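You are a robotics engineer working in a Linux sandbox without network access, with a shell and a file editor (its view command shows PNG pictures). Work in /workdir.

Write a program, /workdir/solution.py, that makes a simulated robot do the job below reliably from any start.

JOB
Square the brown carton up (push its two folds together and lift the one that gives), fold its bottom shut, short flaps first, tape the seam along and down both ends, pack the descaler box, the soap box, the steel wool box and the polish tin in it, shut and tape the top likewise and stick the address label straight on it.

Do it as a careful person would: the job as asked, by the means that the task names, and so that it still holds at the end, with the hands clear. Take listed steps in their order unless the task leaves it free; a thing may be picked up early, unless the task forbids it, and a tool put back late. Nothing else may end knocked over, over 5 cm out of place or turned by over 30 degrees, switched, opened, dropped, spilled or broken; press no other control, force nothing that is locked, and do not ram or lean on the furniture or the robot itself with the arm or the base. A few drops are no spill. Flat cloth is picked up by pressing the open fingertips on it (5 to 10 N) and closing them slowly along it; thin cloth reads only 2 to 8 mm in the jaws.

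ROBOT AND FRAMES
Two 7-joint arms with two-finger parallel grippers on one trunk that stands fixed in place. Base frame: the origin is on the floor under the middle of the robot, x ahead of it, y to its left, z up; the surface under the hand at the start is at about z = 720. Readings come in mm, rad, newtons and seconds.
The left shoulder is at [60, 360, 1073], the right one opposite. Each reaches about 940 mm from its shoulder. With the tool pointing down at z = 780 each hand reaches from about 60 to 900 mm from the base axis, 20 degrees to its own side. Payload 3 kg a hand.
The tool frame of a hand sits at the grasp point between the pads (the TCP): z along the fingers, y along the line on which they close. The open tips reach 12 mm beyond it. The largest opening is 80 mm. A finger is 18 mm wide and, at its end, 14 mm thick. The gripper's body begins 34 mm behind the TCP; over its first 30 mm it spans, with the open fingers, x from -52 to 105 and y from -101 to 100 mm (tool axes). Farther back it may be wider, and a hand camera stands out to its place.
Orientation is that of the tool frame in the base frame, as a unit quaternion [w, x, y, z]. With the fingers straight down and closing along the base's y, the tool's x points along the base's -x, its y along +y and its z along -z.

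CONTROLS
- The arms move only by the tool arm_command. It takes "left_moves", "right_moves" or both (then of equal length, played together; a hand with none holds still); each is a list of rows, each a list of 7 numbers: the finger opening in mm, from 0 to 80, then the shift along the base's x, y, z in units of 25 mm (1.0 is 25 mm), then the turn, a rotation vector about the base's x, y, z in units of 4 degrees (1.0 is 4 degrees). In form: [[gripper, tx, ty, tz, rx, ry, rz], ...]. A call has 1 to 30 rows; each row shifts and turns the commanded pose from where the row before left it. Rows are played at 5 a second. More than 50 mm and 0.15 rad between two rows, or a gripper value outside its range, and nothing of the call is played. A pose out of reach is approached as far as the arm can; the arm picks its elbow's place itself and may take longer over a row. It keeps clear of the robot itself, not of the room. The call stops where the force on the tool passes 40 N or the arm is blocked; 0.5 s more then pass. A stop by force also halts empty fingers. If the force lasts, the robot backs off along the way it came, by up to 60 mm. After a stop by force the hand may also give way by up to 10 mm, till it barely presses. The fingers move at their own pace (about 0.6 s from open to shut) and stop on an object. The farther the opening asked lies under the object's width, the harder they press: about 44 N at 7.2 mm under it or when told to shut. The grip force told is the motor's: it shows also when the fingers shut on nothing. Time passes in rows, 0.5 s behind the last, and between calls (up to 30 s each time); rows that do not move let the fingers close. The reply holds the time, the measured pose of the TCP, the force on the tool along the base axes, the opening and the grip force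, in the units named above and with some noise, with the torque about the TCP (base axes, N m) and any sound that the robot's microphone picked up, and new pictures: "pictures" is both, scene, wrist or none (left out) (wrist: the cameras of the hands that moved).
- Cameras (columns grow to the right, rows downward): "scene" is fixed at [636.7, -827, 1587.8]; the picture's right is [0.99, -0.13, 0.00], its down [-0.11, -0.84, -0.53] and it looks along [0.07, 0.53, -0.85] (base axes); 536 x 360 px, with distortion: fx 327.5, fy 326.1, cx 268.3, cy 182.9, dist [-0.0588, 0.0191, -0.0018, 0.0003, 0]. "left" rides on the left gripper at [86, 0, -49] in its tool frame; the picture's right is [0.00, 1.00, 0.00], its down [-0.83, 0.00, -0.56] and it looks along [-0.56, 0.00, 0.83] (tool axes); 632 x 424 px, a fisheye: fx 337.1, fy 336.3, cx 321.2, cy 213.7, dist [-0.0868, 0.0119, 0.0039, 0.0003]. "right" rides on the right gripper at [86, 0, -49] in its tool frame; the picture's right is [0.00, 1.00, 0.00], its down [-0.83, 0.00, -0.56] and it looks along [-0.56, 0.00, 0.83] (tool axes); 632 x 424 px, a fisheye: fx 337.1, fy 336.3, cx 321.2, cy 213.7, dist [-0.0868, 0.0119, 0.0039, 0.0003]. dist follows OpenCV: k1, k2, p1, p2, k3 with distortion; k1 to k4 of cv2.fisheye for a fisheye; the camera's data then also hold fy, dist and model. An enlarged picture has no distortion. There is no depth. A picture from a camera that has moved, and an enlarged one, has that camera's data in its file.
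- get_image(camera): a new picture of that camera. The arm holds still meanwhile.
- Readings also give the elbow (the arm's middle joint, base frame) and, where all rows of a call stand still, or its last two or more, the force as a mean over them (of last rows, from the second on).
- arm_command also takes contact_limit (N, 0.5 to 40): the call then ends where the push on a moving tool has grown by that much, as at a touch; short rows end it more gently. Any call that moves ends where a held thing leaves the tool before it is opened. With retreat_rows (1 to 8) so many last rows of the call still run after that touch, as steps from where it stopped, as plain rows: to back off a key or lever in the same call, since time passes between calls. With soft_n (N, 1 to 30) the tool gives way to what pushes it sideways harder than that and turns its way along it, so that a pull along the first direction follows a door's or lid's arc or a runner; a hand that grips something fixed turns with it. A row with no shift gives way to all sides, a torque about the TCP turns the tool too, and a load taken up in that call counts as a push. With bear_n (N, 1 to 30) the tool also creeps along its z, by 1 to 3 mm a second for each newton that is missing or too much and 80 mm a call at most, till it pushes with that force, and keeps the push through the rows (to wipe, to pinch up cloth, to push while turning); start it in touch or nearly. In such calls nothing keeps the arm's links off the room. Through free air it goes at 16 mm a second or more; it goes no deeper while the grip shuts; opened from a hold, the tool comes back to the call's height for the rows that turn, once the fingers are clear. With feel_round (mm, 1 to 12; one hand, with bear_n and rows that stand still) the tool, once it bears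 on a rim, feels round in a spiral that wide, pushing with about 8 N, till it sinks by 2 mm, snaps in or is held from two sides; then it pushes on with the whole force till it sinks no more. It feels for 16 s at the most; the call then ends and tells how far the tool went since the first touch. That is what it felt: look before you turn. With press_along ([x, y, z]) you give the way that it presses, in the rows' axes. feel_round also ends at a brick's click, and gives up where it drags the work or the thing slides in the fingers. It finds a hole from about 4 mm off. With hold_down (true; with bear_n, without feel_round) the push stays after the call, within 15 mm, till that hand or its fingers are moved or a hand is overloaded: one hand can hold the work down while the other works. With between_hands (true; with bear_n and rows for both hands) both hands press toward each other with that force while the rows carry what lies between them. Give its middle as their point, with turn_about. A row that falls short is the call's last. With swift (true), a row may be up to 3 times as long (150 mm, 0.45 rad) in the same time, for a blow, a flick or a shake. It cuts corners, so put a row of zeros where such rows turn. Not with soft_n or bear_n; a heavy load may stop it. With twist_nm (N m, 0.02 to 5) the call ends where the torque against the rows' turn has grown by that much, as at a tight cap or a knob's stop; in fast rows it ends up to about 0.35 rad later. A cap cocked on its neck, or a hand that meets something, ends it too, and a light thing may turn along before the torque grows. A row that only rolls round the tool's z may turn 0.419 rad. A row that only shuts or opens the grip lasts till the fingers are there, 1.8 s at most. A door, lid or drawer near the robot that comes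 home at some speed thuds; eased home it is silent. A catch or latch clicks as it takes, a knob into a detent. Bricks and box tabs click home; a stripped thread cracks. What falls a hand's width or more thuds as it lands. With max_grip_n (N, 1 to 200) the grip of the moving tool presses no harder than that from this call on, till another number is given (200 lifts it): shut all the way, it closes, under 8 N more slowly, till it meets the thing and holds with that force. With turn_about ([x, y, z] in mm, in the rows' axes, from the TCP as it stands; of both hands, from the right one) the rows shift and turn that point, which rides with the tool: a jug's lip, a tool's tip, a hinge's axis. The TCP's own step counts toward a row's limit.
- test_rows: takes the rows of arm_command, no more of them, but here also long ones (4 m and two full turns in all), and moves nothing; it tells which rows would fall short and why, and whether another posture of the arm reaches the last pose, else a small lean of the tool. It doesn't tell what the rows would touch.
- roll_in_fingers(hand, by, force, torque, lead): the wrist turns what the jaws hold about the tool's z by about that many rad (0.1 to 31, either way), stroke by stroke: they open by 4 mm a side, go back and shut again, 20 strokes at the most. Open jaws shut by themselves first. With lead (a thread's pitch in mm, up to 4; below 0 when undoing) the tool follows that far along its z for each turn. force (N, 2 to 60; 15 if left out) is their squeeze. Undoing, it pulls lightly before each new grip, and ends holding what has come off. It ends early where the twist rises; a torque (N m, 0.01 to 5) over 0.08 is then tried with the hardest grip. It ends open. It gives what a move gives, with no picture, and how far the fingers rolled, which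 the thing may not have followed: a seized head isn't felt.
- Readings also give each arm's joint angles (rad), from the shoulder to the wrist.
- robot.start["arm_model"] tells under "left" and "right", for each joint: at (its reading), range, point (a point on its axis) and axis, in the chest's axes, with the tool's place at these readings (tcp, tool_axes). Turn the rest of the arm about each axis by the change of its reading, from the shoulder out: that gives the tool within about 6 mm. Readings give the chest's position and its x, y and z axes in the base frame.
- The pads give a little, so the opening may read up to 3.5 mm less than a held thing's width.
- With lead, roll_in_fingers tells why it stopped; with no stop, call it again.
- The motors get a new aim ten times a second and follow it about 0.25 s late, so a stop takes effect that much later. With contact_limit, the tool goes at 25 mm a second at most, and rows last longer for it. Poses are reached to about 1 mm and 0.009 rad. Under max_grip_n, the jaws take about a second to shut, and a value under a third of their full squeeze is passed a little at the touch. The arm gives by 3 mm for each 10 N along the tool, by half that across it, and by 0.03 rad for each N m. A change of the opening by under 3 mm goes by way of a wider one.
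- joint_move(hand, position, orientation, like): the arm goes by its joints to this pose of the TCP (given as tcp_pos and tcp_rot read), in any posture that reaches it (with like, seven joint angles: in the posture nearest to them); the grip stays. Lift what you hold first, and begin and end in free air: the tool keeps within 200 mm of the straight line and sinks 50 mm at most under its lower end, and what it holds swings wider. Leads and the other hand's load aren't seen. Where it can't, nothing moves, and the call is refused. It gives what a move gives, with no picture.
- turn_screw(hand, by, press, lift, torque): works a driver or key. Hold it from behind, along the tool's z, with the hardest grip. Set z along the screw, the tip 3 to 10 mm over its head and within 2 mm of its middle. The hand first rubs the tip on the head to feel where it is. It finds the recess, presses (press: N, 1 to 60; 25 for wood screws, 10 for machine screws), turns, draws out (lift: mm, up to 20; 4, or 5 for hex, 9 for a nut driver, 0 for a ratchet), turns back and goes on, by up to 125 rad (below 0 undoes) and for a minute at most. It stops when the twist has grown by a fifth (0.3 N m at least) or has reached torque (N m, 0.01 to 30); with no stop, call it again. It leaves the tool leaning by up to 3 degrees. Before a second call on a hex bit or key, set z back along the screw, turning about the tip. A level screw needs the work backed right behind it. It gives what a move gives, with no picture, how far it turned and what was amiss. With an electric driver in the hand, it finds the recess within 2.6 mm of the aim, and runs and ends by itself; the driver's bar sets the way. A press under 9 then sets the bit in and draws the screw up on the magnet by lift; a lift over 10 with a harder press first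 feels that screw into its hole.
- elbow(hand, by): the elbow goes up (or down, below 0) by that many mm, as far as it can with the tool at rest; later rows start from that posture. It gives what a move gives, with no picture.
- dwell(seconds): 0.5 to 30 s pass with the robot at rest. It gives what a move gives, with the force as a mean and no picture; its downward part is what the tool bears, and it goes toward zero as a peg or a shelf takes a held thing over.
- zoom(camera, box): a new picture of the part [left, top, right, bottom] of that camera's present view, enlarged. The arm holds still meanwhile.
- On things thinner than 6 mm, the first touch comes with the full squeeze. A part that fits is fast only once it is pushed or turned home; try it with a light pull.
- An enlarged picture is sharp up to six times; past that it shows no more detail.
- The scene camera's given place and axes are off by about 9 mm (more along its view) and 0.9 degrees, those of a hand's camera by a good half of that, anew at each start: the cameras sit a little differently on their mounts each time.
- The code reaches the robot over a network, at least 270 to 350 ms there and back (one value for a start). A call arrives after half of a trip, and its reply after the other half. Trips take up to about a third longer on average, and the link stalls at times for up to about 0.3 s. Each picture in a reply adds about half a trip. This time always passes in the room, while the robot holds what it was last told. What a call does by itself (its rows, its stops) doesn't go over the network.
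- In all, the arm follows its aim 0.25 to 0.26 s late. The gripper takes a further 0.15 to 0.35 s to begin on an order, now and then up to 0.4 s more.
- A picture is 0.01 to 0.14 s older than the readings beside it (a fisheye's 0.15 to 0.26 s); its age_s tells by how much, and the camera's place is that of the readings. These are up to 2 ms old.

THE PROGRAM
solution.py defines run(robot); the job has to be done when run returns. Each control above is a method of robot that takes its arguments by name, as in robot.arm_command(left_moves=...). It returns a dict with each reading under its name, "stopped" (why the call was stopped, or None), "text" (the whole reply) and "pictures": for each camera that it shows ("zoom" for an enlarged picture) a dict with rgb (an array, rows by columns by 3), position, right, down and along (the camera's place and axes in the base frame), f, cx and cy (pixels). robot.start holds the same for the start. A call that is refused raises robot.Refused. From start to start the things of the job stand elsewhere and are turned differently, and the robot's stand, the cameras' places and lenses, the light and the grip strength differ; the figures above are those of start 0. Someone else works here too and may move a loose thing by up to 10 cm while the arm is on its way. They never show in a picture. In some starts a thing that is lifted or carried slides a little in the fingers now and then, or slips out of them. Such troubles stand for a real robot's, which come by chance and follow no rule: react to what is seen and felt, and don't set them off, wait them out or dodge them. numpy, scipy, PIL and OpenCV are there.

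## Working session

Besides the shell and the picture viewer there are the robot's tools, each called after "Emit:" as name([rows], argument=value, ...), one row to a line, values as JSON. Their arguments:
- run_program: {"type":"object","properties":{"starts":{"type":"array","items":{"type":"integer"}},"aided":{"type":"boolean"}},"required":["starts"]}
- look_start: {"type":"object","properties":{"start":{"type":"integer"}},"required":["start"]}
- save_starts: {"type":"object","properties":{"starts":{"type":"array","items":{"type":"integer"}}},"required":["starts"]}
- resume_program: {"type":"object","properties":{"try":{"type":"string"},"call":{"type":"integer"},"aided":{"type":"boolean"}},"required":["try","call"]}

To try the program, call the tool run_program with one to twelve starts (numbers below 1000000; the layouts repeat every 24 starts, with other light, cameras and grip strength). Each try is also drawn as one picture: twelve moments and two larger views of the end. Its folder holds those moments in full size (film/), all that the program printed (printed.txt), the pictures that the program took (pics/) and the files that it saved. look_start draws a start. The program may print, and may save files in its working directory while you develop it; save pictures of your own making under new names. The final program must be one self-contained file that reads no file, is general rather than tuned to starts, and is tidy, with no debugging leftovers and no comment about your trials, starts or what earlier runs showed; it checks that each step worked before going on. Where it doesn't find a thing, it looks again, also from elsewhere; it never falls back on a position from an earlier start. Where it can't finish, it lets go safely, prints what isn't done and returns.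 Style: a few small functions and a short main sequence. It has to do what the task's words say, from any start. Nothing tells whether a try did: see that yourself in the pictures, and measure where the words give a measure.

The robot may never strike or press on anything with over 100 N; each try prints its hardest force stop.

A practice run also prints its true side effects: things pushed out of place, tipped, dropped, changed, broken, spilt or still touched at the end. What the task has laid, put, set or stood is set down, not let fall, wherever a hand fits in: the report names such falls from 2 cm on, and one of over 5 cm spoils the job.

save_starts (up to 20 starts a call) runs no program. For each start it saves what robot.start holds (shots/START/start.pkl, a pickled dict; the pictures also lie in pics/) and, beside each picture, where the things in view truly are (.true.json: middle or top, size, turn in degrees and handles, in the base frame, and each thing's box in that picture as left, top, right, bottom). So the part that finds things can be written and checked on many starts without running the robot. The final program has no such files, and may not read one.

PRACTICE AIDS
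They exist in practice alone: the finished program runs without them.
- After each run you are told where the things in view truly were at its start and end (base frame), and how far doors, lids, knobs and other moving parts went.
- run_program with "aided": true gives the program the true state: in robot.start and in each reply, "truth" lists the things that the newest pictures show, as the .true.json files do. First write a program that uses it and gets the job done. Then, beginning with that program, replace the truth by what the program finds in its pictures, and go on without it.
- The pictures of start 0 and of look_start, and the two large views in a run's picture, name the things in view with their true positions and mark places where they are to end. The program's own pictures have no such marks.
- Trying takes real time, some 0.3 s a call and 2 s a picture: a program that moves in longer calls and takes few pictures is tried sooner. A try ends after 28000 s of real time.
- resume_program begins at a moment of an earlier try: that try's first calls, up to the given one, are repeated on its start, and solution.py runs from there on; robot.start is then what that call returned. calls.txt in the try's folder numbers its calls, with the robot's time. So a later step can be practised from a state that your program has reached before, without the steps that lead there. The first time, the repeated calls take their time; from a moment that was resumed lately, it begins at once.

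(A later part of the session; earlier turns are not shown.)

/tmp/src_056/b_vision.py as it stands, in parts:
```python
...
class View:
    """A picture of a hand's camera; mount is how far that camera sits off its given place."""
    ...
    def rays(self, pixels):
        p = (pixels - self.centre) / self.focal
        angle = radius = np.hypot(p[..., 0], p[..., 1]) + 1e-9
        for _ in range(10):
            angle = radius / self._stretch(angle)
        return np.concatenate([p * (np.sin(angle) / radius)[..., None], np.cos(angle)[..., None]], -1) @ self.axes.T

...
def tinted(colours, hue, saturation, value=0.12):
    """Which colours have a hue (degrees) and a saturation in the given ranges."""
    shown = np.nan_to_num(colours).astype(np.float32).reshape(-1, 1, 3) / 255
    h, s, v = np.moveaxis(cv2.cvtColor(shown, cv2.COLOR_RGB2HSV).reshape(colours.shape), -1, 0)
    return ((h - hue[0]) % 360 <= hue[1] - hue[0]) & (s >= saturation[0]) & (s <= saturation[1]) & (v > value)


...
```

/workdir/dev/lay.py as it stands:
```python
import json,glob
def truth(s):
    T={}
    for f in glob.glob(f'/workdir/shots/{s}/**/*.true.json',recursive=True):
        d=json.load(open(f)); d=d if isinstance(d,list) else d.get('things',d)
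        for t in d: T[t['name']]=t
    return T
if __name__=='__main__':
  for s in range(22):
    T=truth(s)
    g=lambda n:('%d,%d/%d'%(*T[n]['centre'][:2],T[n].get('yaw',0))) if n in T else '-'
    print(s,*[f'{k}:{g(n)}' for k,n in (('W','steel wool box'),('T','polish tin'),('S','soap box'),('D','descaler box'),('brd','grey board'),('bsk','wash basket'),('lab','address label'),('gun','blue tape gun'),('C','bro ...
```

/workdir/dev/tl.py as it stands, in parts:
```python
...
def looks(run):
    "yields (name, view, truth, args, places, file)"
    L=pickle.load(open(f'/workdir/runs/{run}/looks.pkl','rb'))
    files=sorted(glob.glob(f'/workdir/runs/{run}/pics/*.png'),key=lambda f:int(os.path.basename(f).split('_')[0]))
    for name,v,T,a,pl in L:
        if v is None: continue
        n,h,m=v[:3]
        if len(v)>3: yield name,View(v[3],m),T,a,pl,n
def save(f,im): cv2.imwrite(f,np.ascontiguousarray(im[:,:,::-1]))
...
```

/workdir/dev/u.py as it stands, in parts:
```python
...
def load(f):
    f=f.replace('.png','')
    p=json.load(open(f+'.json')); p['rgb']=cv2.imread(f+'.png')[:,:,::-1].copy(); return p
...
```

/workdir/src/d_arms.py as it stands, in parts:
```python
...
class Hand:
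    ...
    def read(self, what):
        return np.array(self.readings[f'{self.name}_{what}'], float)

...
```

```bash
cd /workdir && cat dev/z_dev.py dev/mk.sh dev/lg.sh dev/tl.py dev/mock.py dev/mock_more.py; ls runs | tail -30; nproc
```

```text
# ======== development only
import pickle, sys, time, traceback
np.set_printoptions(precision=1, suppress=True, linewidth=220)
LOG = open('log.txt', 'w', buffering=1)
def log(*a): print(*a, file=LOG)
class Spy:
    def __init__(s, robot):
        s.r, s.start, s.Refused, s.n, s.truth, s.fresh, s.looks = robot, robot.start, robot.Refused, 0, {}, {}, []
        s.aided = 'truth' in robot.start
    def __getattr__(s, name):
        def call(**k):
            st = [f for f in traceback.extract_stack() if f.filename.endswith('solution.py')]
            where = [f for f in st if f.name not in ('call', 'play', 'follow', 'move', 'shift', 'run', 'job', 'touch', 'bear', 'grip', 'jump', 'wait', 'look', 'rise', '<lambda>', 'attempt', 'spied', 'seek', 'scene', 'release', 'go_home', '<genexpr>')]
            tag = '/'.join(f.name for f in where[-2:]) + (':%d' % where[-1].lineno if where else '')
            try: r = getattr(s.r, name)(**k)
            except Exception as e: log('REFUSED', tag, name, e); raise
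            s.n += 1
            if r.get('pictures') and 'truth' in r: s.fresh = {t['name']: t for t in r['truth']}; s.truth.update(s.fresh)
            hs = [h for h in (LEFT, RIGHT) if h + '_moves' in k or k.get('hand') == h]
            ex = [t for t in r['text'].split('\n') if t and not t.startswith(('clock', 'left_', 'right_', 'chest', 'stopped')) and 'so far' not in t and 'allow a turn' not in t and 'picture' not in t.lower()]
            o = ' '.join(f"{h[0]}{np.round(r[h+'_tcp_pos']).astype(int).tolist()} F{np.round(r[h+'_contact_force']).astype(int).tolist()} M{np.round(r[h+'_moment'],1).tolist()} g{r[h+'_opening']}" + (f" q{np.round(r[h+'_joint angles'],1).tolist()}" if name == 'joint_move' or ex else '') for h in hs).replace(', ', ',')
            stop = r.get('stopped') and ('touch' if 'as was asked' in r['stopped'] else 'STOP ' + r['stopped'][11:100])
            if name != 'get_image' or 'heard' in r['text']: log(s.n, '%.0fs' % r.get('clock', 0), tag, 'J' if name == 'joint_move' else 'B' if 'bear_n' in k else '', o, stop or '', 'TXT %s' % [e[:170] for e in ex] if ex else '')
            s.last = r
            return r
        return call
    def scene(s):
        if not s.aided: return {}
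        T = dict(s.fresh); s.get_image(camera='scene'); T.update(s.fresh); return T
def brief(T):
    c = T.get('brown carton')
    o = {n[13:].replace(' flap', '').replace('bottom', 'B').replace('top', 'T').replace(' ', ''): round(t['now']) for n, t in T.items() if 'now' in t and 'carton' in n and abs(t['now']) > 2 and ('wall' not in n or 'back' in n)}
    return f"{c and (c['centre'], c['yaw'], c['tilt'])} {o}"
def true_box(T, z):
    c = T['brown carton']; skew = T.get('brown carton back wall', {'now': 92})['now'] - 90
    up = z < 850
    p = vec(*c['centre']) + rot(Z, c['yaw']) @ vec(1.5 * skew, -86.5 if up else 86.5, 0)
    return Place(p[0], p[1], c['yaw'], z, 1)
def show(p): return f'({p.origin[0]:.1f},{p.origin[1]:.1f}/{p.yaw:.1f} s{p.score:.2f})'
def diff(p, q, per=360): return f'ERR({p.origin[0]-q.origin[0]:.1f},{p.origin[1]-q.origin[1]:.1f}/{wrap(p.yaw-q.yaw,per):.1f})'
_look = Hand.look
def look(self, *a):
    v = _look(self, *a); S.view = (S.n, self.name, self.mount, v.picture); S.truth_at_look = dict(S.fresh); return v
Hand.look = look
def keep(name, T, a):
    S.looks.append((name, getattr(S, 'view', None), T, [x for x in a if isinstance(x, (dict, str)) and 'Place' not in repr(x)], [(*x.origin, x.yaw) for x in a if isinstance(x, Place)])); pickle.dump(S.looks, open('looks.pkl', 'wb'))
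def spy(name, after, scene=True):
    f = globals()[name]
    def spied(*a, **k):
        miss = None
        try: r = f(*a, **k)
        except Failed as e: log('   MISS', name, e); r = None; miss = e
        T = S.scene() if scene else dict(S.fresh); keep(name, T, a)
        try: r2 = after(r, T, *a)
        except KeyError as e: r2 = None; S.aided and log('   no truth', name, e)
        if r2 is not None: log('   OVERRIDDEN'); return r2
        if miss: raise miss
        return r
    globals()[name] = spied
def judge(r, t, per=360):
    if r: log('      ', diff(r, t, per))
    return t if not r or np.linalg.norm((r.origin - t.origin)[:2]) > 9 or abs(wrap(r.yaw - t.yaw, per)) > 5 else None
def _flat(r, T, *a):
    log('   flat', r and (show(r[0]), r[1]), brief(T)); c = T['brown carton']; r and judge(r[0], Place(*c['centre'][:2], c['yaw'] + 90))
def _lying(r, T, *a):
    log('   lying', r and show(r), brief(T)); c = T['brown carton']; return judge(r, Place(*c['centre'][:2], c['yaw'] + 90))
def _gun(r, T, *a):
    log('   gun', r and show(r)); c = T['blue tape gun']; judge(r, Place(*c['centre'][:2], c['yaw']))
def _label(r, T, *a):
    c = T.get('address label'); log('   label', r and show(r), c and (c['centre'], c['yaw'], c['tilt'], c['foot_top_z'])); c = T['address label']
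    return judge(r, Place(*c['centre'][:2], c['yaw'] + 90, c['centre'][2]))
def _state(r, T, *a): log('   state', r if isinstance(r, (bool, np.bool_)) else '', brief(T), [(n, T[n]['centre'], T[n].get('yaw'), T[n].get('tilt')) for n in ('blue tape gun',) if n in T])
def _open(r, T, right, guess, angles, *a):
    log('   box', r and (show(r[0]), [float(v) for v in r[1].values()][:2]), brief(T))
    t = true_box(T, guess.origin[2]); up = guess.origin[2] < 850; k = 'top' if up else 'bottom'
    A = {fl: T.get(f'brown carton {n} {k} flap', {'now': angles[fl]})['now'] for fl, n in ((FAR, 'right'), (NEAR, 'left'))}
    if judge(r and r[0], t) or max(abs(r[1][f] - A[f]) for f in A) > 12: return t, {**angles, **A}
def _shut(r, T, right, guess):
    log('   shut', r and show(r), brief(T)); return judge(r, true_box(T, guess.origin[2]))
def _goods(r, T, *a):
    room = next(x for x in a if isinstance(x, Room)); b = room.carton
    log('   goods', r if r is None else np.round(r).tolist(), [(n[:4], np.round(b.local(vec(*T[n]['centre']))).tolist(), T[n].get('yaw'), T[n].get('tilt')) for n in GOODS if n in T and abs(b.local(vec(*T[n]['centre']))[1]) < 100])
def _plan(r, T, *a):
    if r: h, spot = r; log('   plan', a[3], h.hand.name, h.turn, h.height, np.round(h.axes[:, 2], 2).tolist(), spot and show(spot))
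def _picked(r, T, room, name, hold):
    p, R = hold.hand.pose(); t = T[name]; log('   in hand', r, R.T @ (vec(*t['centre']) - p), t['tilt'], 'want', hold.axes.T @ (vec(0, 0, GOODS[name][0][2] / 2) - hold.tip) + (0, 0, 12))
_fg = Room.find_good
def find_good(self, view, name):
    r = _fg(self, view, name); t = S.fresh.get(name); keep('good', dict(S.fresh), [name])
    log('   good', name, r and show(r), r and t and diff(r, Place(*t['centre'][:2], t['yaw'] if 'box' in name else 0), 180)); return r
Room.find_good = find_good
_br = brightness
def brightness(v, l): r = _br(v, l); log('   brightness', r); return r
def _held(r, T, right, *a):
    right.look(); keep('held', dict(S.fresh), a); p, R = right.pose(); t = S.fresh['blue tape gun']; log('   gun in hand', DOWN @ R.T @ (vec(*t['centre']) - p) + GUN_GRIP)
for n, f, sc in (('find_flat', _flat, 0), ('find_gun', _gun, 0), ('find_lying', _lying, 1), ('find_label', _label, 0), ('find_laid_label', _label, 1), ('find_open', _open, 1), ('find_shut', _shut, 1), ('take_over', _state, 1),
                 ('take_gun', _held, 0), ('tape_far_end', _held, 0), ('tape_near_end', _held, 0), ('lay_tape', _state, 1), ('look_in', _goods, 0), ('plan_pick', _plan, 0), ('pick', _picked, 1)): spy(n, f, sc)
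_run = run
def run(robot):
    global S
    S = Spy(robot)
    try: _run(S)
    except Exception: log(traceback.format_exc()); print(traceback.format_exc()[-100:])
    try: log('END', S.n, brief(S.scene()))
    except Exception: pass
#!/bin/sh
# mk.sh [final]
cd /workdir
if [ "$1" = final ]; then cat src/[a-y]_*.py > solution.py; else cat src/[a-y]_*.py dev/z_dev.py $1 > solution.py; fi
python3 -m pyflakes solution.py 2>/dev/null; python3 -c "import runpy,os; os.chdir('/tmp'); runpy.run_path('/workdir/solution.py')"; wc -l solution.py
#!/bin/sh
# lg.sh run from to : compact log
sed -n "${2:-1},${3:-9999}p" /workdir/runs/$1/log.txt | sed -e 's/ M\[[^]]*\]//g' -e 's/ q\[[^]]*\]//g' -e 's/  */ /g' -e "s/'//g" | cut -c1-${4:-170}
import sys,glob,pickle,json,os,time
exec(''.join(open(f).read() for f in sorted(glob.glob('/workdir/src/[a-i]_*.py'))))
np.set_printoptions(precision=1,suppress=True,linewidth=200)
def looks(run):
    "yields (name, view, truth, args, places, file)"
    L=pickle.load(open(f'/workdir/runs/{run}/looks.pkl','rb'))
    files=sorted(glob.glob(f'/workdir/runs/{run}/pics/*.png'),key=lambda f:int(os.path.basename(f).split('_')[0]))
    for name,v,T,a,pl in L:
        if v is None: continue
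        n,h,m=v[:3]
        if len(v)>3: yield name,View(v[3],m),T,a,pl,n
def save(f,im): cv2.imwrite(f,np.ascontiguousarray(im[:,:,::-1]))
def draw(v,lines,place,col=(255,0,255),im=None):
    im=v.rgb.copy() if im is None else im
    for a,b in lines:
        for t in np.linspace(0,1,max(2,int(np.linalg.norm(vec(*a)-vec(*b))/8))):
            u=v.project(place(*(vec(*a)*(1-t)+vec(*b)*t))); 
            if 0<=u[0]<im.shape[1]-1 and 0<=u[1]<im.shape[0]-1: im[int(round(u[1])),int(round(u[0]))]=col
    return im
"""smoke test: python3 dev/mock.py [start] -> runs solution.py against a fake robot"""
import sys,os,pickle,numpy as np,glob,json
from scipy.spatial.transform import Rotation as R
s=int(sys.argv[1]) if len(sys.argv)>1 else 9
os.makedirs('/tmp/mock',exist_ok=True); os.chdir('/tmp/mock')
G={'__name__':'sol'}; exec(compile(open('/workdir/solution.py').read(),'solution.py','exec'),G)
S=pickle.load(open(f'/workdir/runs/054_start{s}/survey.pkl','rb')); T={t['name']:t for r in S for t in r['truth']}
def stack():
    f=sys._getframe(); n=[]
    while f: n.append(f.f_code.co_name); f=f.f_back
    return n
class Robot:
    class Refused(Exception): pass
    def __init__(s): s.start=dict(S[0]); s.st={k:v for k,v in S[0].items() if k!='pictures'}; s.st['clock']=0; s.trace=[]
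    def reply(s,**k): return {**s.st,'stopped':None,'text':'heard: snap' if 'tape_near_end' in stack() else 'heard: rip, rip, rip, rip' if s.bear else '','pictures':S[1]['pictures'],**k}
    bear=False
    def arm_command(s,left_moves=None,right_moves=None,**k):
        json.dumps([left_moves,right_moves,k]); s.bear='bear_n' in k
        for h,M in (('left',left_moves),('right',right_moves)):
            if M is None: continue
            assert 1<=len(M)<=30
            for r in M:
                assert 0<=r[0]<=80 and np.linalg.norm(r[1:4])*25<=50 and np.radians(np.linalg.norm(r[4:])*4)<=.15,r
                s.st[h+'_tcp_pos']=(np.array(s.st[h+'_tcp_pos'])+25*np.array(r[1:4])).tolist()
                s.st[h+'_tcp_rot']=np.roll((R.from_rotvec(np.radians(4*np.array(r[4:])))*R.from_quat(np.roll(s.st[h+'_tcp_rot'],-1))).as_quat(),1).tolist()
                s.st[h+'_opening']=r[0]; s.trace.append((h,s.st[h+'_tcp_pos'],s.st[h+'_tcp_rot'],None))
            if M[-1][0]==0:
                f=sys._getframe(); names=[]
                while f: names.append((f.f_code.co_name,f.f_locals)); f=f.f_back
                n=[a for a,_ in names]; loc={k:v for _,d in names[::-1] for k,v in d.items()}
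                s.st[h+'_opening']=22 if {'take_gun','tape_seam'}&set(n) else G['GOODS'][dict(names)['pack']['name']][0][1] if 'pack' in n else .4 if any('label' in a for a in n) else 3
        s.st['clock']+=len(left_moves or right_moves)/5+.8
        return s.reply()
    def joint_move(s,hand,position,orientation,like=None):
        json.dumps([position,orientation,like]); s.st[hand+'_tcp_pos']=position; s.st[hand+'_tcp_rot']=orientation; s.st['clock']+=4; s.trace.append((hand,position,orientation,like)); return s.reply()
    def dwell(s,seconds): s.st['clock']+=seconds; return s.reply()
    def get_image(s,camera): return {'pictures':{camera:S[0]['pictures'][camera]},'text':'x','truth':S[0]['truth']}
Place=G['Place']
def P(n,dy=0,z=720): return Place(*T[n]['centre'][:2],T[n]['yaw']+dy,z,.9)
def fit(views,lines,guess,reach,turn):
    if lines is G['BASKET']: return P('wash basket',90)
    if lines is G['BOARD']: return P('grey board',90)
    if lines is G['TAPE_GUN'] and reach>50: return P('blue tape gun')
    if lines is G['LABEL'] and reach>50: return P('address label',90,795)
    sc=.9
    if len(lines)==14: sc=.8+.001*(abs(lines[0][0][2]-5.5)<1)+(.1 if 50<lines[2][1][2]<60 else 0)
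    return Place(*guess.origin[:2],guess.yaw,guess.origin[2],sc)
G['fit']=fit; G['calibrate']=lambda p:np.zeros(6); G['_fg']=lambda self,v,n:MOVED.get(n) or Place(*T[n]['centre'][:2],G['wrap'](T[n]['yaw'],180) if 'box' in n else 0,726); MOVED={}
_fo=G['find_open']
def fo(right,guess,angles,*a,**k):
    try: _fo(right,guess,angles,*a,**k)
    except G['Failed']: pass
    return guess,dict(angles)
G['find_open']=fo
exec(open('/workdir/dev/mock_more.py').read())
r=Robot(); G['run'](r); print('clock',r.st['clock']); pickle.dump(r.trace,open('trace.pkl','wb'))
os.system('tail -n 4 log.txt | cut -c1-200')
_pd=G['put_down']
def pd(hold,spot):
    _pd(hold,spot); MOVED[sys._getframe(1).f_locals['name']]=spot
G['put_down']=pd
G['spot_good']=lambda v,n,fl,xs,ys,c=[0]:(c.append(0),fl(20 if len(c)<5 else 90,0,0))[1]
G['_br']=lambda v,l,c=[0]:(c.append(0),200 if len(c)%2==0 else 50)[1]
055_start17
055_start21
055_start6
055_start9
056_start0
056_start17
056_start21
056_start9
057_start0
057_start17
057_start3
057_start9
058_start0
058_start12
058_start3
058_start9
059_start100
059_start101
059_start102
059_start103
059_start104
059_start105
059_start106
059_start3
060_start103
060_start106
060_start21
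060_start3
061_start103
061_start12
2
```

```bash
cd /workdir && cat dev/gun3.py; python3 dev/lay.py 2>/dev/null | head -40
```

```text
def run(robot):
    global S, GUN_GRIP
    S = Spy(robot); left, right = Hand(S, LEFT), Hand(S, RIGHT)
    calibrate_cameras(left, right); park(left)
    G = 'blue tape gun'; GUN_GRIP = vec(-43, -17, 25); out = []
    box = Place(635, -315, 0, BOTTOM_UP)
    def snap(tag):
        v = right.look(); p, R = right.pose(); t = S.fresh.get(G)
        out.append((tag, v.picture, right.mount, p, R, t and DOWN @ R.T @ (vec(*t['centre']) - p) + GUN_GRIP, right.read('moment'))); pickle.dump(out, open('held.pkl', 'wb'))
    for tag, off, pitch in (('nom', (0, 0, 0), 0), ('x8', (-8, 0, 0), 0), ('x25', (-25, 0, 0), 0), ('z8', (0, 0, 8), 0), ('p4', (0, 0, 0), -4), ('nom2', (0, 0, 0), 0)):
        try:
            right.load = False; right.look(*overhead(620, -630, 1080)); t = S.fresh[G]; g = Place(*t['centre'][:2], t['yaw'])
            ax = g.axes @ rot(Y, pitch) @ DOWN; at = g(*(GUN_GRIP + off))
            right.move(at + 50 * Z, ax, 56); right.move(at, step=15, tail=1); right.grip(19, 25); snap(tag + ' table')
            right.shift(15 * Z, step=5); right.shift(185 * Z, step=20)
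            position, axes, _ = with_roller(box, 170, 50, 50)
            right.move(position + vec(-60, -180, 0), axes, step=25); snap(tag + ' way')
            right.follow([with_roller(box, *a) for a in ((170, 50, 50), (165, 0, 65), (150, -55, 85))], tail=2, step=25); snap(tag + ' wall')
            right.move(position + vec(-60, -180, 0), axes, step=25); right.move(at + 150 * Z, ax, step=25); right.shift(-110 * Z, step=25, tail=1); right.touch(-50 * Z)
        except Stopped as e: log('LOST', tag)
        right.release(56); right.rise(950)
0 W:641,-71/173 T:750,-85/83 S:738,-177/173 D:629,-163/173 brd:689,-125/83 bsk:800,205/-90 lab:875,-74/-79 gun:- C:672,-384/-93
1 W:599,60/-170 T:708,79/100 S:723,-12/-170 D:615,-31/-170 brd:661,23/100 bsk:- lab:858,61/-79 gun:- C:688,-225/-89
2 W:732,-32/4 T:622,-40/-86 S:616,52/4 D:725,60/4 brd:674,11/-86 bsk:- lab:860,22/-71 gun:- C:691,-282/-92
3 W:792,54/78 T:768,-53/-12 S:678,-33/78 D:702,74/78 brd:734,11/-12 bsk:800,305/-90 lab:907,71/-84 gun:- C:711,-297/-75
4 W:732,-132/4 T:622,-141/-86 S:615,-49/4 D:725,-41/4 brd:- bsk:- lab:874,-74/-97 gun:- C:667,-359/-89
5 W:728,-5/-14 T:622,22/-104 S:644,111/-14 D:751,84/-14 brd:686,54/-104 bsk:800,355/-90 lab:869,77/-90 gun:- C:687,-231/-81
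6 W:610,-31/-98 T:626,78/172 S:717,64/-98 D:701,-45/-98 brd:664,16/172 bsk:- lab:852,66/-94 gun:- C:747,-272/-97
7 W:731,43/-3 T:621,50/-93 S:627,141/-3 D:736,135/-3 brd:679,93/-93 bsk:- lab:863,94/-87 gun:- C:705,-239/-106
8 W:727,-17/-5 T:617,-8/-95 S:625,84/-5 D:734,75/-5 brd:676,34/-95 bsk:800,305/-90 lab:864,68/-89 gun:- C:684,-276/-67
9 W:729,48/-5 T:620,56/-95 S:627,148/-5 D:737,139/-5 brd:678,99/-95 bsk:800,355/-90 lab:857,102/-89 gun:- C:755,-222/-84
10 W:753,-17/0 T:643,-16/-90 S:643,76/0 D:753,75/0 brd:698,30/-90 bsk:800,305/-90 lab:873,31/-83 gun:- C:761,-216/-95
11 W:760,-137/12 T:652,-159/-78 S:633,-69/12 D:741,-46/12 brd:696,-102/-78 bsk:800,205/-90 lab:893,-43/-113 gun:- C:716,-372/-108
12 W:619,32/-170 T:727,51/100 S:743,-40/-170 D:634,-58/-170 brd:681,-5/100 bsk:- lab:872,68/-108 gun:- C:709,-298/-89
13 W:736,-20/-2 T:626,-17/-92 S:629,75/-2 D:739,72/-2 brd:682,29/-92 bsk:800,305/-90 lab:882,62/-100 gun:- C:701,-289/-76
14 W:641,29/-166 T:748,55/104 S:770,-34/-166 D:663,-60/-166 brd:705,-3/104 bsk:800,305/-90 lab:892,43/-87 gun:- C:657,-255/-89
15 W:772,-75/2 T:662,-79/-88 S:659,13/2 D:769,17/2 brd:716,-30/-88 bsk:- lab:889,58/-88 gun:- C:713,-278/-100
16 W:658,-46/-97 T:671,63/173 S:762,52/-97 D:749,-57/-97 brd:- bsk:- lab:879,39/-76 gun:- C:659,-281/-85
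17 W:768,-105/-2 T:659,-100/-92 S:662,-8/-2 D:772,-13/-2 brd:- bsk:- lab:902,-50/-100 gun:- C:762,-387/-116
18 W:697,-84/-10 T:588,-65/-100 S:604,26/-10 D:712,7/-10 brd:650,-28/-100 bsk:800,255/-90 lab:847,-78/-79 gun:- C:717,-335/-82
19 W:720,-37/-16 T:614,-8/-106 S:639,81/-16 D:745,51/-16 brd:679,23/-106 bsk:- lab:902,50/-97 gun:- C:678,-288/-97
20 W:735,-22/0 T:625,-22/-90 S:625,70/0 D:735,70/0 brd:680,25/-90 bsk:- lab:884,25/-90 gun:- C:708,-240/-100
21 W:735,-22/0 T:625,-22/-90 S:625,70/0 D:735,70/0 brd:680,25/-90 bsk:- lab:884,25/-90 gun:- C:710,-250/-90
```

```bash
cd /workdir && cat > /tmp/h1.py <<'E'
exec(open('/workdir/dev/tl.py').read())
H=pickle.load(open('runs/061_start12/held.pkl','rb'))
for h in H: print(h[0], h[5])
H2=pickle.load(open('runs/061_start103/held.pkl','rb'))
for h in H2: print(h[0], h[5])
ims=[h[1]['rgb'] for h in H if h[0] in ('nom table','nom way','nom wall','x25 wall','z8 wall','x8 way')]
save('view/h.png',np.vstack([np.hstack(ims[:3]),np.hstack(ims[3:6])])[::1,::1])
E
python3 /tmp/h1.py
```

```text
nom table [ 0.2  0.  29.4]
nom way [-0.1  0.5 29.9]
nom wall [-0.1  0.1 28.7]
x8 table [ 9.  -0.  29.1]
x8 way [ 9.1  0.2 28.5]
x8 wall [10.   0.3 29.6]
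x25 table [24.6  0.1 28.3]
x25 way [25.8  0.1 28.8]
x25 wall [24.6 -0.3 27.6]
z8 table [-0.3  0.  20.9]
z8 way [ 0.3 -0.1 21.3]
z8 wall [ 0.   0.6 20.7]
p4 table [ 0.4  0.9 26.7]
p4 way [ 0.8 -0.2 26.7]
p4 wall [ 1.1  0.3 26.4]
nom2 table [ 0.3  0.5 29.6]
nom table [-0.5  0.6 27. ]
x8 table [ 2.6  0.1 31. ]
x8 way [ 3.3  0.8 27.1]
x8 wall [ 2.9  0.3 27.6]
x25 table [25.7  0.2 29.8]
x25 way [17.7 -0.3 -9.8]
x25 wall [17.7  0.  -9.5]
z8 table [-1.   0.5 19.5]
z8 way [-0.5 -0.4 18.7]
z8 wall [-0.8 -0.1 19.3]
p4 table [ 1.5  0.5 26. ]
p4 way [ 1.4  0.1 24.1]
p4 wall [ 2.   0.3 23.9]
nom2 table [-0.3  0.1 27.2]
nom2 way [-0.6  0.6 24.3]
nom2 wall [-0.8  0.4 24.3]
```

View /workdir/view/h.png

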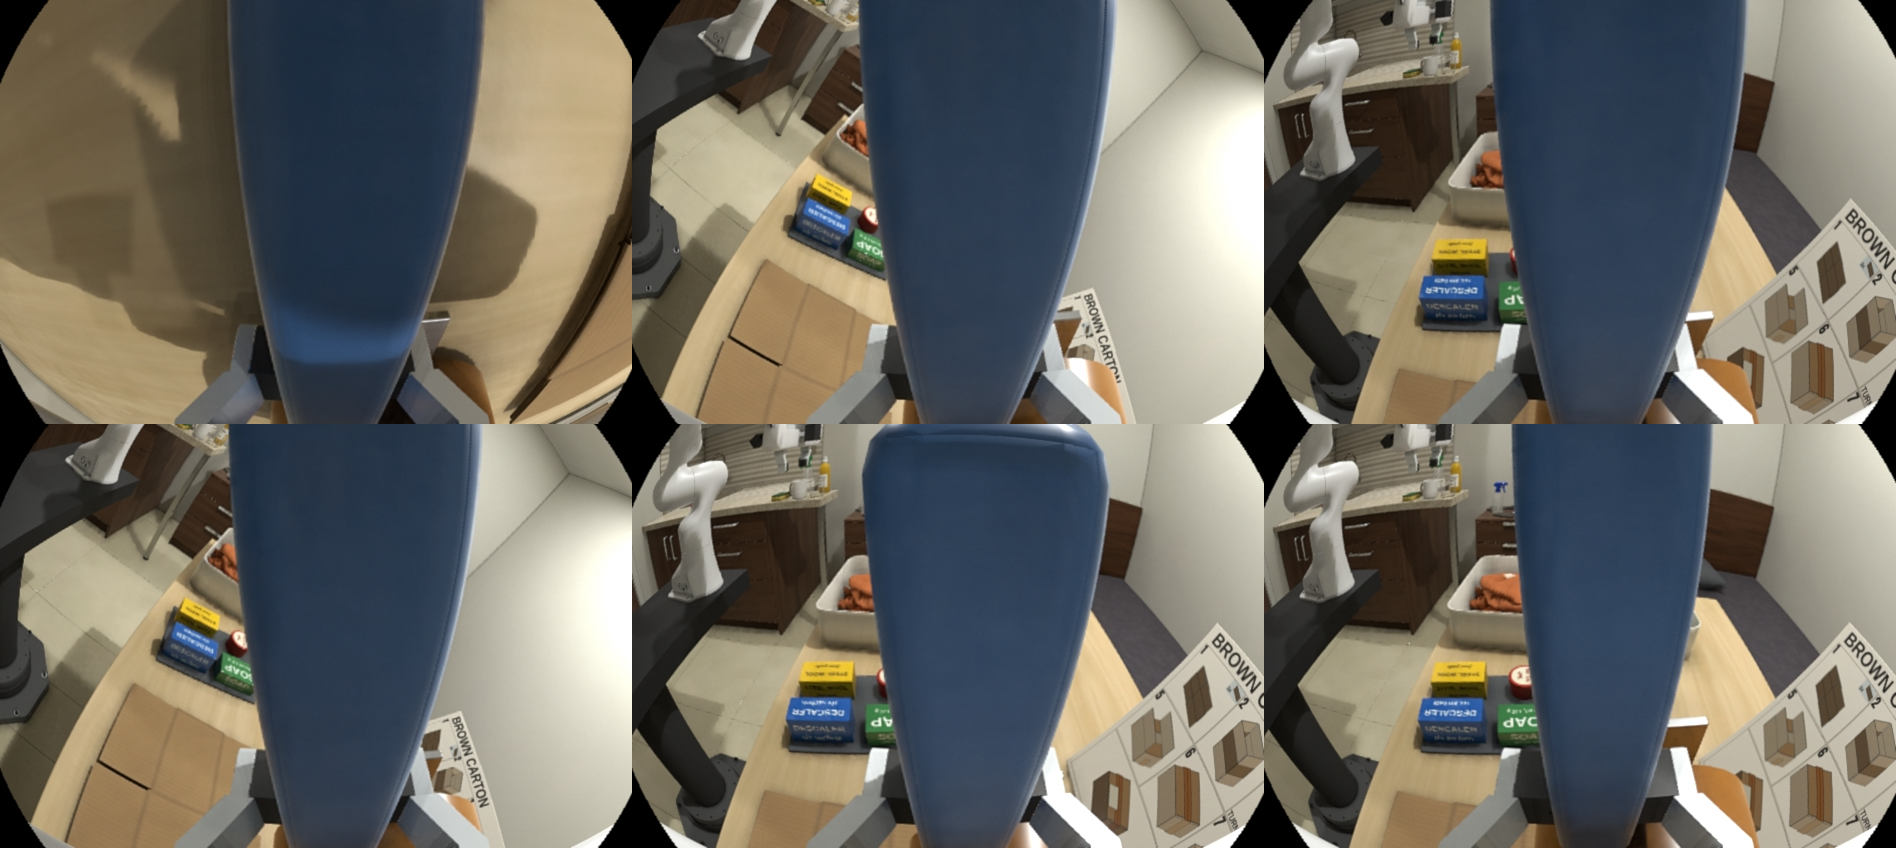

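```bash
cd /workdir && cat > /tmp/h2.py <<'E'
exec(open('/workdir/dev/tl.py').read())
def handle_back(view, axes):
    blue, rows, middle = tinted(view.rgb, (190, 240), (0.25, 1), 0.05), np.arange(6, 290, 4), int(view.centre[0])
    a, b = (view.rays(np.c_[middle + side * (np.argmin(blue[rows, middle::side], 1) + 1), rows]) @ axes for side in (-1, 1))
    a, b = a / a[:, 2:], b / b[:, 2:]
    depth = 20 / (b - a)[:, 1]
    return depth * (a + b)[:, 0] / 2, depth
for s in (12,103):
  for h in pickle.load(open(f'runs/061_start{s}/held.pkl','rb')):
    v=View(h[1],h[2]); x,d=handle_back(v,h[4])
    o=(v.origin-h[3])@h[4]
    k=np.polyfit(x[30:]+o[0],d[30:]+o[2],1)
    print(s,h[0].ljust(10),h[5],'slope %.1f z0 %.1f'%(np.degrees(np.arctan(k[0])),k[1]),'res %.2f'%np.std(d[30:]+o[2]-np.polyval(k,x[30:]+o[0])),d[[0,2,5,10,20,30,50,70]])
E
python3 /tmp/h2.py
```

```text
12 nom table  [ 0.2  0.  29.4] slope -2.4 z0 -11.5 res 0.11 [26.2 26.2 26.2 26.2 26.3 26.3 26.6 26.8]
12 nom way    [-0.1  0.5 29.9] slope -1.9 z0 -12.5 res 0.12 [27.  26.  25.8 25.6 25.7 25.9 26.  26.8]
12 nom wall   [-0.1  0.1 28.7] slope -1.9 z0 -12.2 res 0.09 [25.8 25.9 25.6 25.6 25.4 25.5 25.6 26.2]
12 x8 table   [ 9.  -0.  29.1] slope -2.2 z0 -11.3 res 0.10 [26.7 26.8 26.7 26.5 26.5 26.7 26.9 27.3]
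12 x8 way     [ 9.1  0.2 28.5] slope -1.4 z0 -11.9 res 0.09 [26.7 26.4 26.2 26.  26.3 26.4 26.5 26.8]
12 x8 wall    [10.   0.3 29.6] slope -1.9 z0 -12.0 res 0.10 [26.3 26.2 26.1 26.1 26.  25.8 26.1 26.6]
12 x25 table  [24.6  0.1 28.3] slope -2.5 z0 -10.5 res 0.11 [33.3 30.4 28.7 27.2 27.  26.9 27.3 27.6]
12 x25 way    [25.8  0.1 28.8] slope -2.7 z0 -11.2 res 0.13 [32.5 31.2 29.3 27.3 26.2 26.4 26.5 27.4]
12 x25 wall   [24.6 -0.3 27.6] slope -2.5 z0 -11.1 res 0.10 [42.9 30.  28.2 26.7 26.  25.9 26.3 27. ]
12 z8 table   [-0.3  0.  20.9] slope -0.8 z0 -5.2 res 0.28 [34.3 34.2 34.2 34.3 34.3 34.3 34.9 35.6]
12 z8 way     [ 0.3 -0.1 21.3] slope -1.8 z0 -4.1 res 0.13 [33.9 33.8 33.8 33.5 33.9 34.  34.2 34.7]
12 z8 wall    [ 0.   0.6 20.7] slope -2.0 z0 -4.3 res 0.09 [33.5 33.6 33.3 33.5 33.3 33.2 33.5 34.2]
12 p4 table   [ 0.4  0.9 26.7] slope -27.8 z0 18.2 res 7.49 [52.3 51.4 59.5 56.8 53.4 50.5 21.7 22.6]
12 p4 way     [ 0.8 -0.2 26.7] slope -64.7 z0 143.0 res 202.19 [1162.8  632.8  990.1 3432.4 3336.4  426.9   21.4   23.3]
12 p4 wall    [ 1.1  0.3 26.4] slope -65.6 z0 149.0 res 259.21 [3488.7 3480.8 3465.6 3432.1 3335.7 3202.2   20.9   22.6]
12 nom2 table [ 0.3  0.5 29.6] slope -2.6 z0 -11.4 res 0.09 [26.1 26.2 26.1 26.1 26.2 26.1 26.6 26.8]
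103 nom table  [-0.5  0.6 27. ] slope -13.3 z0 3.7 res 3.00 [33.5 33.2 28.8 28.8 28.7 29.1 36.5 30. ]
103 x8 table   [ 2.6  0.1 31. ] slope 0.0 z0 -18.8 res 0.08 [25.3 25.4 25.3 25.3 25.3 25.2 25.2 25.2]
103 x8 way     [ 3.3  0.8 27.1] slope -58.3 z0 378.5 res 569.53 [3486.6 3479.7 3466.1 3435.1 3343.5 3214.5 2852.    20.7]
103 x8 wall    [ 2.9  0.3 27.6] slope -58.3 z0 378.7 res 570.08 [3486.5 3479.6 3466.1 3435.3 3343.9 3215.1 2853.    20.8]
103 x25 table  [25.7  0.2 29.8] slope 2.6 z0 -20.0 res 0.88 [3487.5 3480.2 3466.2 3434.5   35.1   32.8   26.8   27.1]
103 x25 way    [17.7 -0.3 -9.8] slope 32.4 z0 3860.2 res 29.90 [3486.9 3479.8 3466.  3434.7 3342.4 3212.9 2849.3 2351.2]
103 x25 wall   [17.7  0.  -9.5] slope 32.3 z0 3856.4 res 29.87 [3486.8 3479.8 3466.3 3435.3 3343.6 3214.7 2852.2 2355. ]
103 z8 table   [-1.   0.5 19.5] slope -1.6 z0 -5.5 res 0.30 [36.9 37.  36.9 37.  37.1 37.2 36.7 37.7]
103 z8 way     [-0.5 -0.4 18.7] slope -1.9 z0 -5.5 res 0.13 [35.8 35.4 35.4 35.5 35.6 35.9 35.9 36.7]
103 z8 wall    [-0.8 -0.1 19.3] slope -3.0 z0 -4.3 res 0.24 [35.4 35.4 35.4 35.3 35.2 35.4 35.6 36.6]
103 p4 table   [ 1.5  0.5 26. ] slope -65.7 z0 140.2 res 12.89 [113.8 101.7  91.6  74.7  69.6  73.3  22.1  22.8]
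103 p4 way     [ 1.4  0.1 24.1] slope -58.7 z0 330.3 res 523.01 [3486.7 3479.7 3466.1 3434.9 3343.  3213.7 2850.7   21.6]
103 p4 wall    [ 2.   0.3 23.9] slope -59.2 z0 342.2 res 550.94 [3486.6 3479.7 3466.2 3435.4 3344.1 3215.4 2853.5   21.2]
103 nom2 table [-0.3  0.1 27.2] slope 0.5 z0 -15.4 res 0.09 [29.4 29.2 29.2 29.1 29.3 29.  29.1 29. ]
103 nom2 way   [-0.6  0.6 24.3] slope -5.8 z0 -11.6 res 0.19 [3486.7 3479.7 3466.  3434.8   23.4   23.8   24.3   26. ]
103 nom2 wall  [-0.8  0.4 24.3] slope -7.0 z0 -10.5 res 0.09 [3486.6 3479.7 3466.1 3435.    23.1   23.3   24.1   25.6]
```

```bash
cd /workdir && cat > /tmp/h2.py <<'E'
exec(open('/workdir/dev/tl.py').read())
def depths(view, axes):
    blue = tinted(cv2.medianBlur(view.rgb, 7), (185, 250), (0.2, 1), 0.02)
    middle, rows = int(view.centre[0]), np.r_[5:15, 240:290:5]
    a, b = (view.rays(np.c_[middle + side * (1 + np.argmin(blue[rows, middle::side], 1)), rows]) @ axes for side in (-1, 1))
    return np.median((20 / (b[:, 1] / b[:, 2] - a[:, 1] / a[:, 2])).reshape(2, -1), 1)
for s in (12,103):
  for h in pickle.load(open(f'runs/061_start{s}/held.pkl','rb')):
    v=View(h[1],h[2]); d=depths(v,h[4])
    if 'table' in h[0]: ref=d; t0=h[5]
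    print(s,h[0].ljust(10),d,'droop %.1f true %.1f'%(np.degrees((ref-d)[1]/55),np.degrees((t0-h[5])[2]/43)), cv2.cvtColor(v.rgb[100:101,320:321],cv2.COLOR_RGB2HSV)[0,0])
E
python3 /tmp/h2.py; python3 - <<'E'
exec(open('/workdir/dev/tl.py').read())
for r in ('058_start0','058_start12','058_start3'):
    for name,v,T,a,pl,n in looks(r):
        if name=='held':
            hsv=cv2.cvtColor(v.rgb,cv2.COLOR_RGB2HSV); print(r,n,hsv[10,320],hsv[260,320],hsv[260,200],hsv[260,440])
E
```

```text
12 nom table  [26.  26.5] droop 0.0 true 0.0 [105 139  64]
12 nom way    [25.5 25.9] droop 0.6 true -0.7 [106 117  74]
12 nom wall   [25.6 25.6] droop 1.0 true 0.9 [108 121  80]
12 x8 table   [26.4 26.9] droop 0.0 true 0.0 [106 137  67]
12 x8 way     [26.  26.3] droop 0.7 true 0.8 [107 122  73]
12 x8 wall    [25.9 26. ] droop 1.0 true -0.6 [107 120  89]
12 x25 table  [31.5 27.3] droop 0.0 true 0.0 [107 138  70]
12 x25 way    [31.3 26.6] droop 0.7 true -0.7 [106 124  70]
12 x25 wall   [35.9 26.2] droop 1.2 true 1.0 [107 120  87]
12 z8 table   [34.  34.1] droop 0.0 true 0.0 [106 139  68]
12 z8 way     [33.4 34.1] droop 0.0 true -0.5 [107 119  79]
12 z8 wall    [33.3 33.7] droop 0.4 true 0.3 [107 120  91]
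12 p4 table   [20.1 21.7] droop 0.0 true 0.0 [111 255  23]
12 p4 way     [19.8 21.7] droop 0.0 true 0.1 [112 234  12]
12 p4 wall    [26.2 21.4] droop 0.4 true 0.3 [113 204  10]
12 nom2 table [25.9 26.4] droop 0.0 true 0.0 [105 140  71]
103 nom table  [28.6 29.3] droop 0.0 true 0.0 [107 134  61]
103 x8 table   [25.1 25. ] droop 0.0 true 0.0 [107 136  58]
103 x8 way     [61.9 20. ] droop 5.2 true 5.3 [108 255  10]
103 x8 wall    [61.7 19.7] droop 5.5 true 4.6 [111 198   9]
103 x25 table  [3484.5   26.5] droop 0.0 true 0.0 [106 149  72]
103 x25 way    [3484.  2511.4] droop -2588.6 true 52.8 [ 12 163  61]
103 x25 wall   [3483.9 2515. ] droop -2592.4 true 52.4 [ 13 177  46]
103 z8 table   [36.5 37. ] droop 0.0 true 0.0 [107 138  63]
103 z8 way     [35.2 35.6] droop 1.4 true 1.1 [107 113  68]
103 z8 wall    [35.2 35.5] droop 1.5 true 0.3 [107 114  67]
103 p4 table   [21.2 22.5] droop 0.0 true 0.0 [110 115  20]
103 p4 way     [23.2 20.3] droop 2.4 true 2.5 [112 234  12]
103 p4 wall    [72. 20.] droop 2.6 true 2.8 [111 223   8]
103 nom2 table [29.  28.8] droop 0.0 true 0.0 [106 138  61]
103 nom2 way   [95.7 24.7] droop 4.3 true 3.8 [107 119  60]
103 nom2 wall  [103.5  24.6] droop 4.4 true 3.9 [106 113  72]
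058_start0 127 [106 130  45] [106 120  51] [ 19 101 156] [ 19  99 149]
058_start0 135 [105 123  58] [107 108  71] [ 19  26 189] [ 19 103 194]
058_start0 148 [107 105  46] [107 107  55] [ 21  63 174] [ 18  32 103]
058_start12 164 [107 136  62] [107 141 103] [ 20  94 173] [ 20  87 193]
058_start12 172 [107 117  89] [107 112  98] [ 24  18 217] [ 20  84 255]
058_start12 185 [106 113  68] [107 108  73] [ 24  47 212] [20 36 43]
058_start3 136 [108 237  14] [106  99  62] [ 19 104 205] [ 18  94 208]
058_start3 144 [112 234  12] [107  77  83] [ 20  34 235] [ 20  98 245]
058_start3 159 [114 196  13] [108 239  16] [108 228  19] [108 228  19]
058_start3 167 [108 235  13] [110 204  15] [108 213  18] [108 201  19]
058_start3 182 [109 216  13] [112 216  13] [108 138  24] [110  57 120]
058_start3 190 [113 221  15] [111 223  16] [108 209  22] [107 219  21]
058_start3 205 [110 230  10] [112 216  13] [107 210  17] [109 198  18]
058_start3 213 [108 255  10] [111 232  11] [111 210  17] [111 207  16]
```

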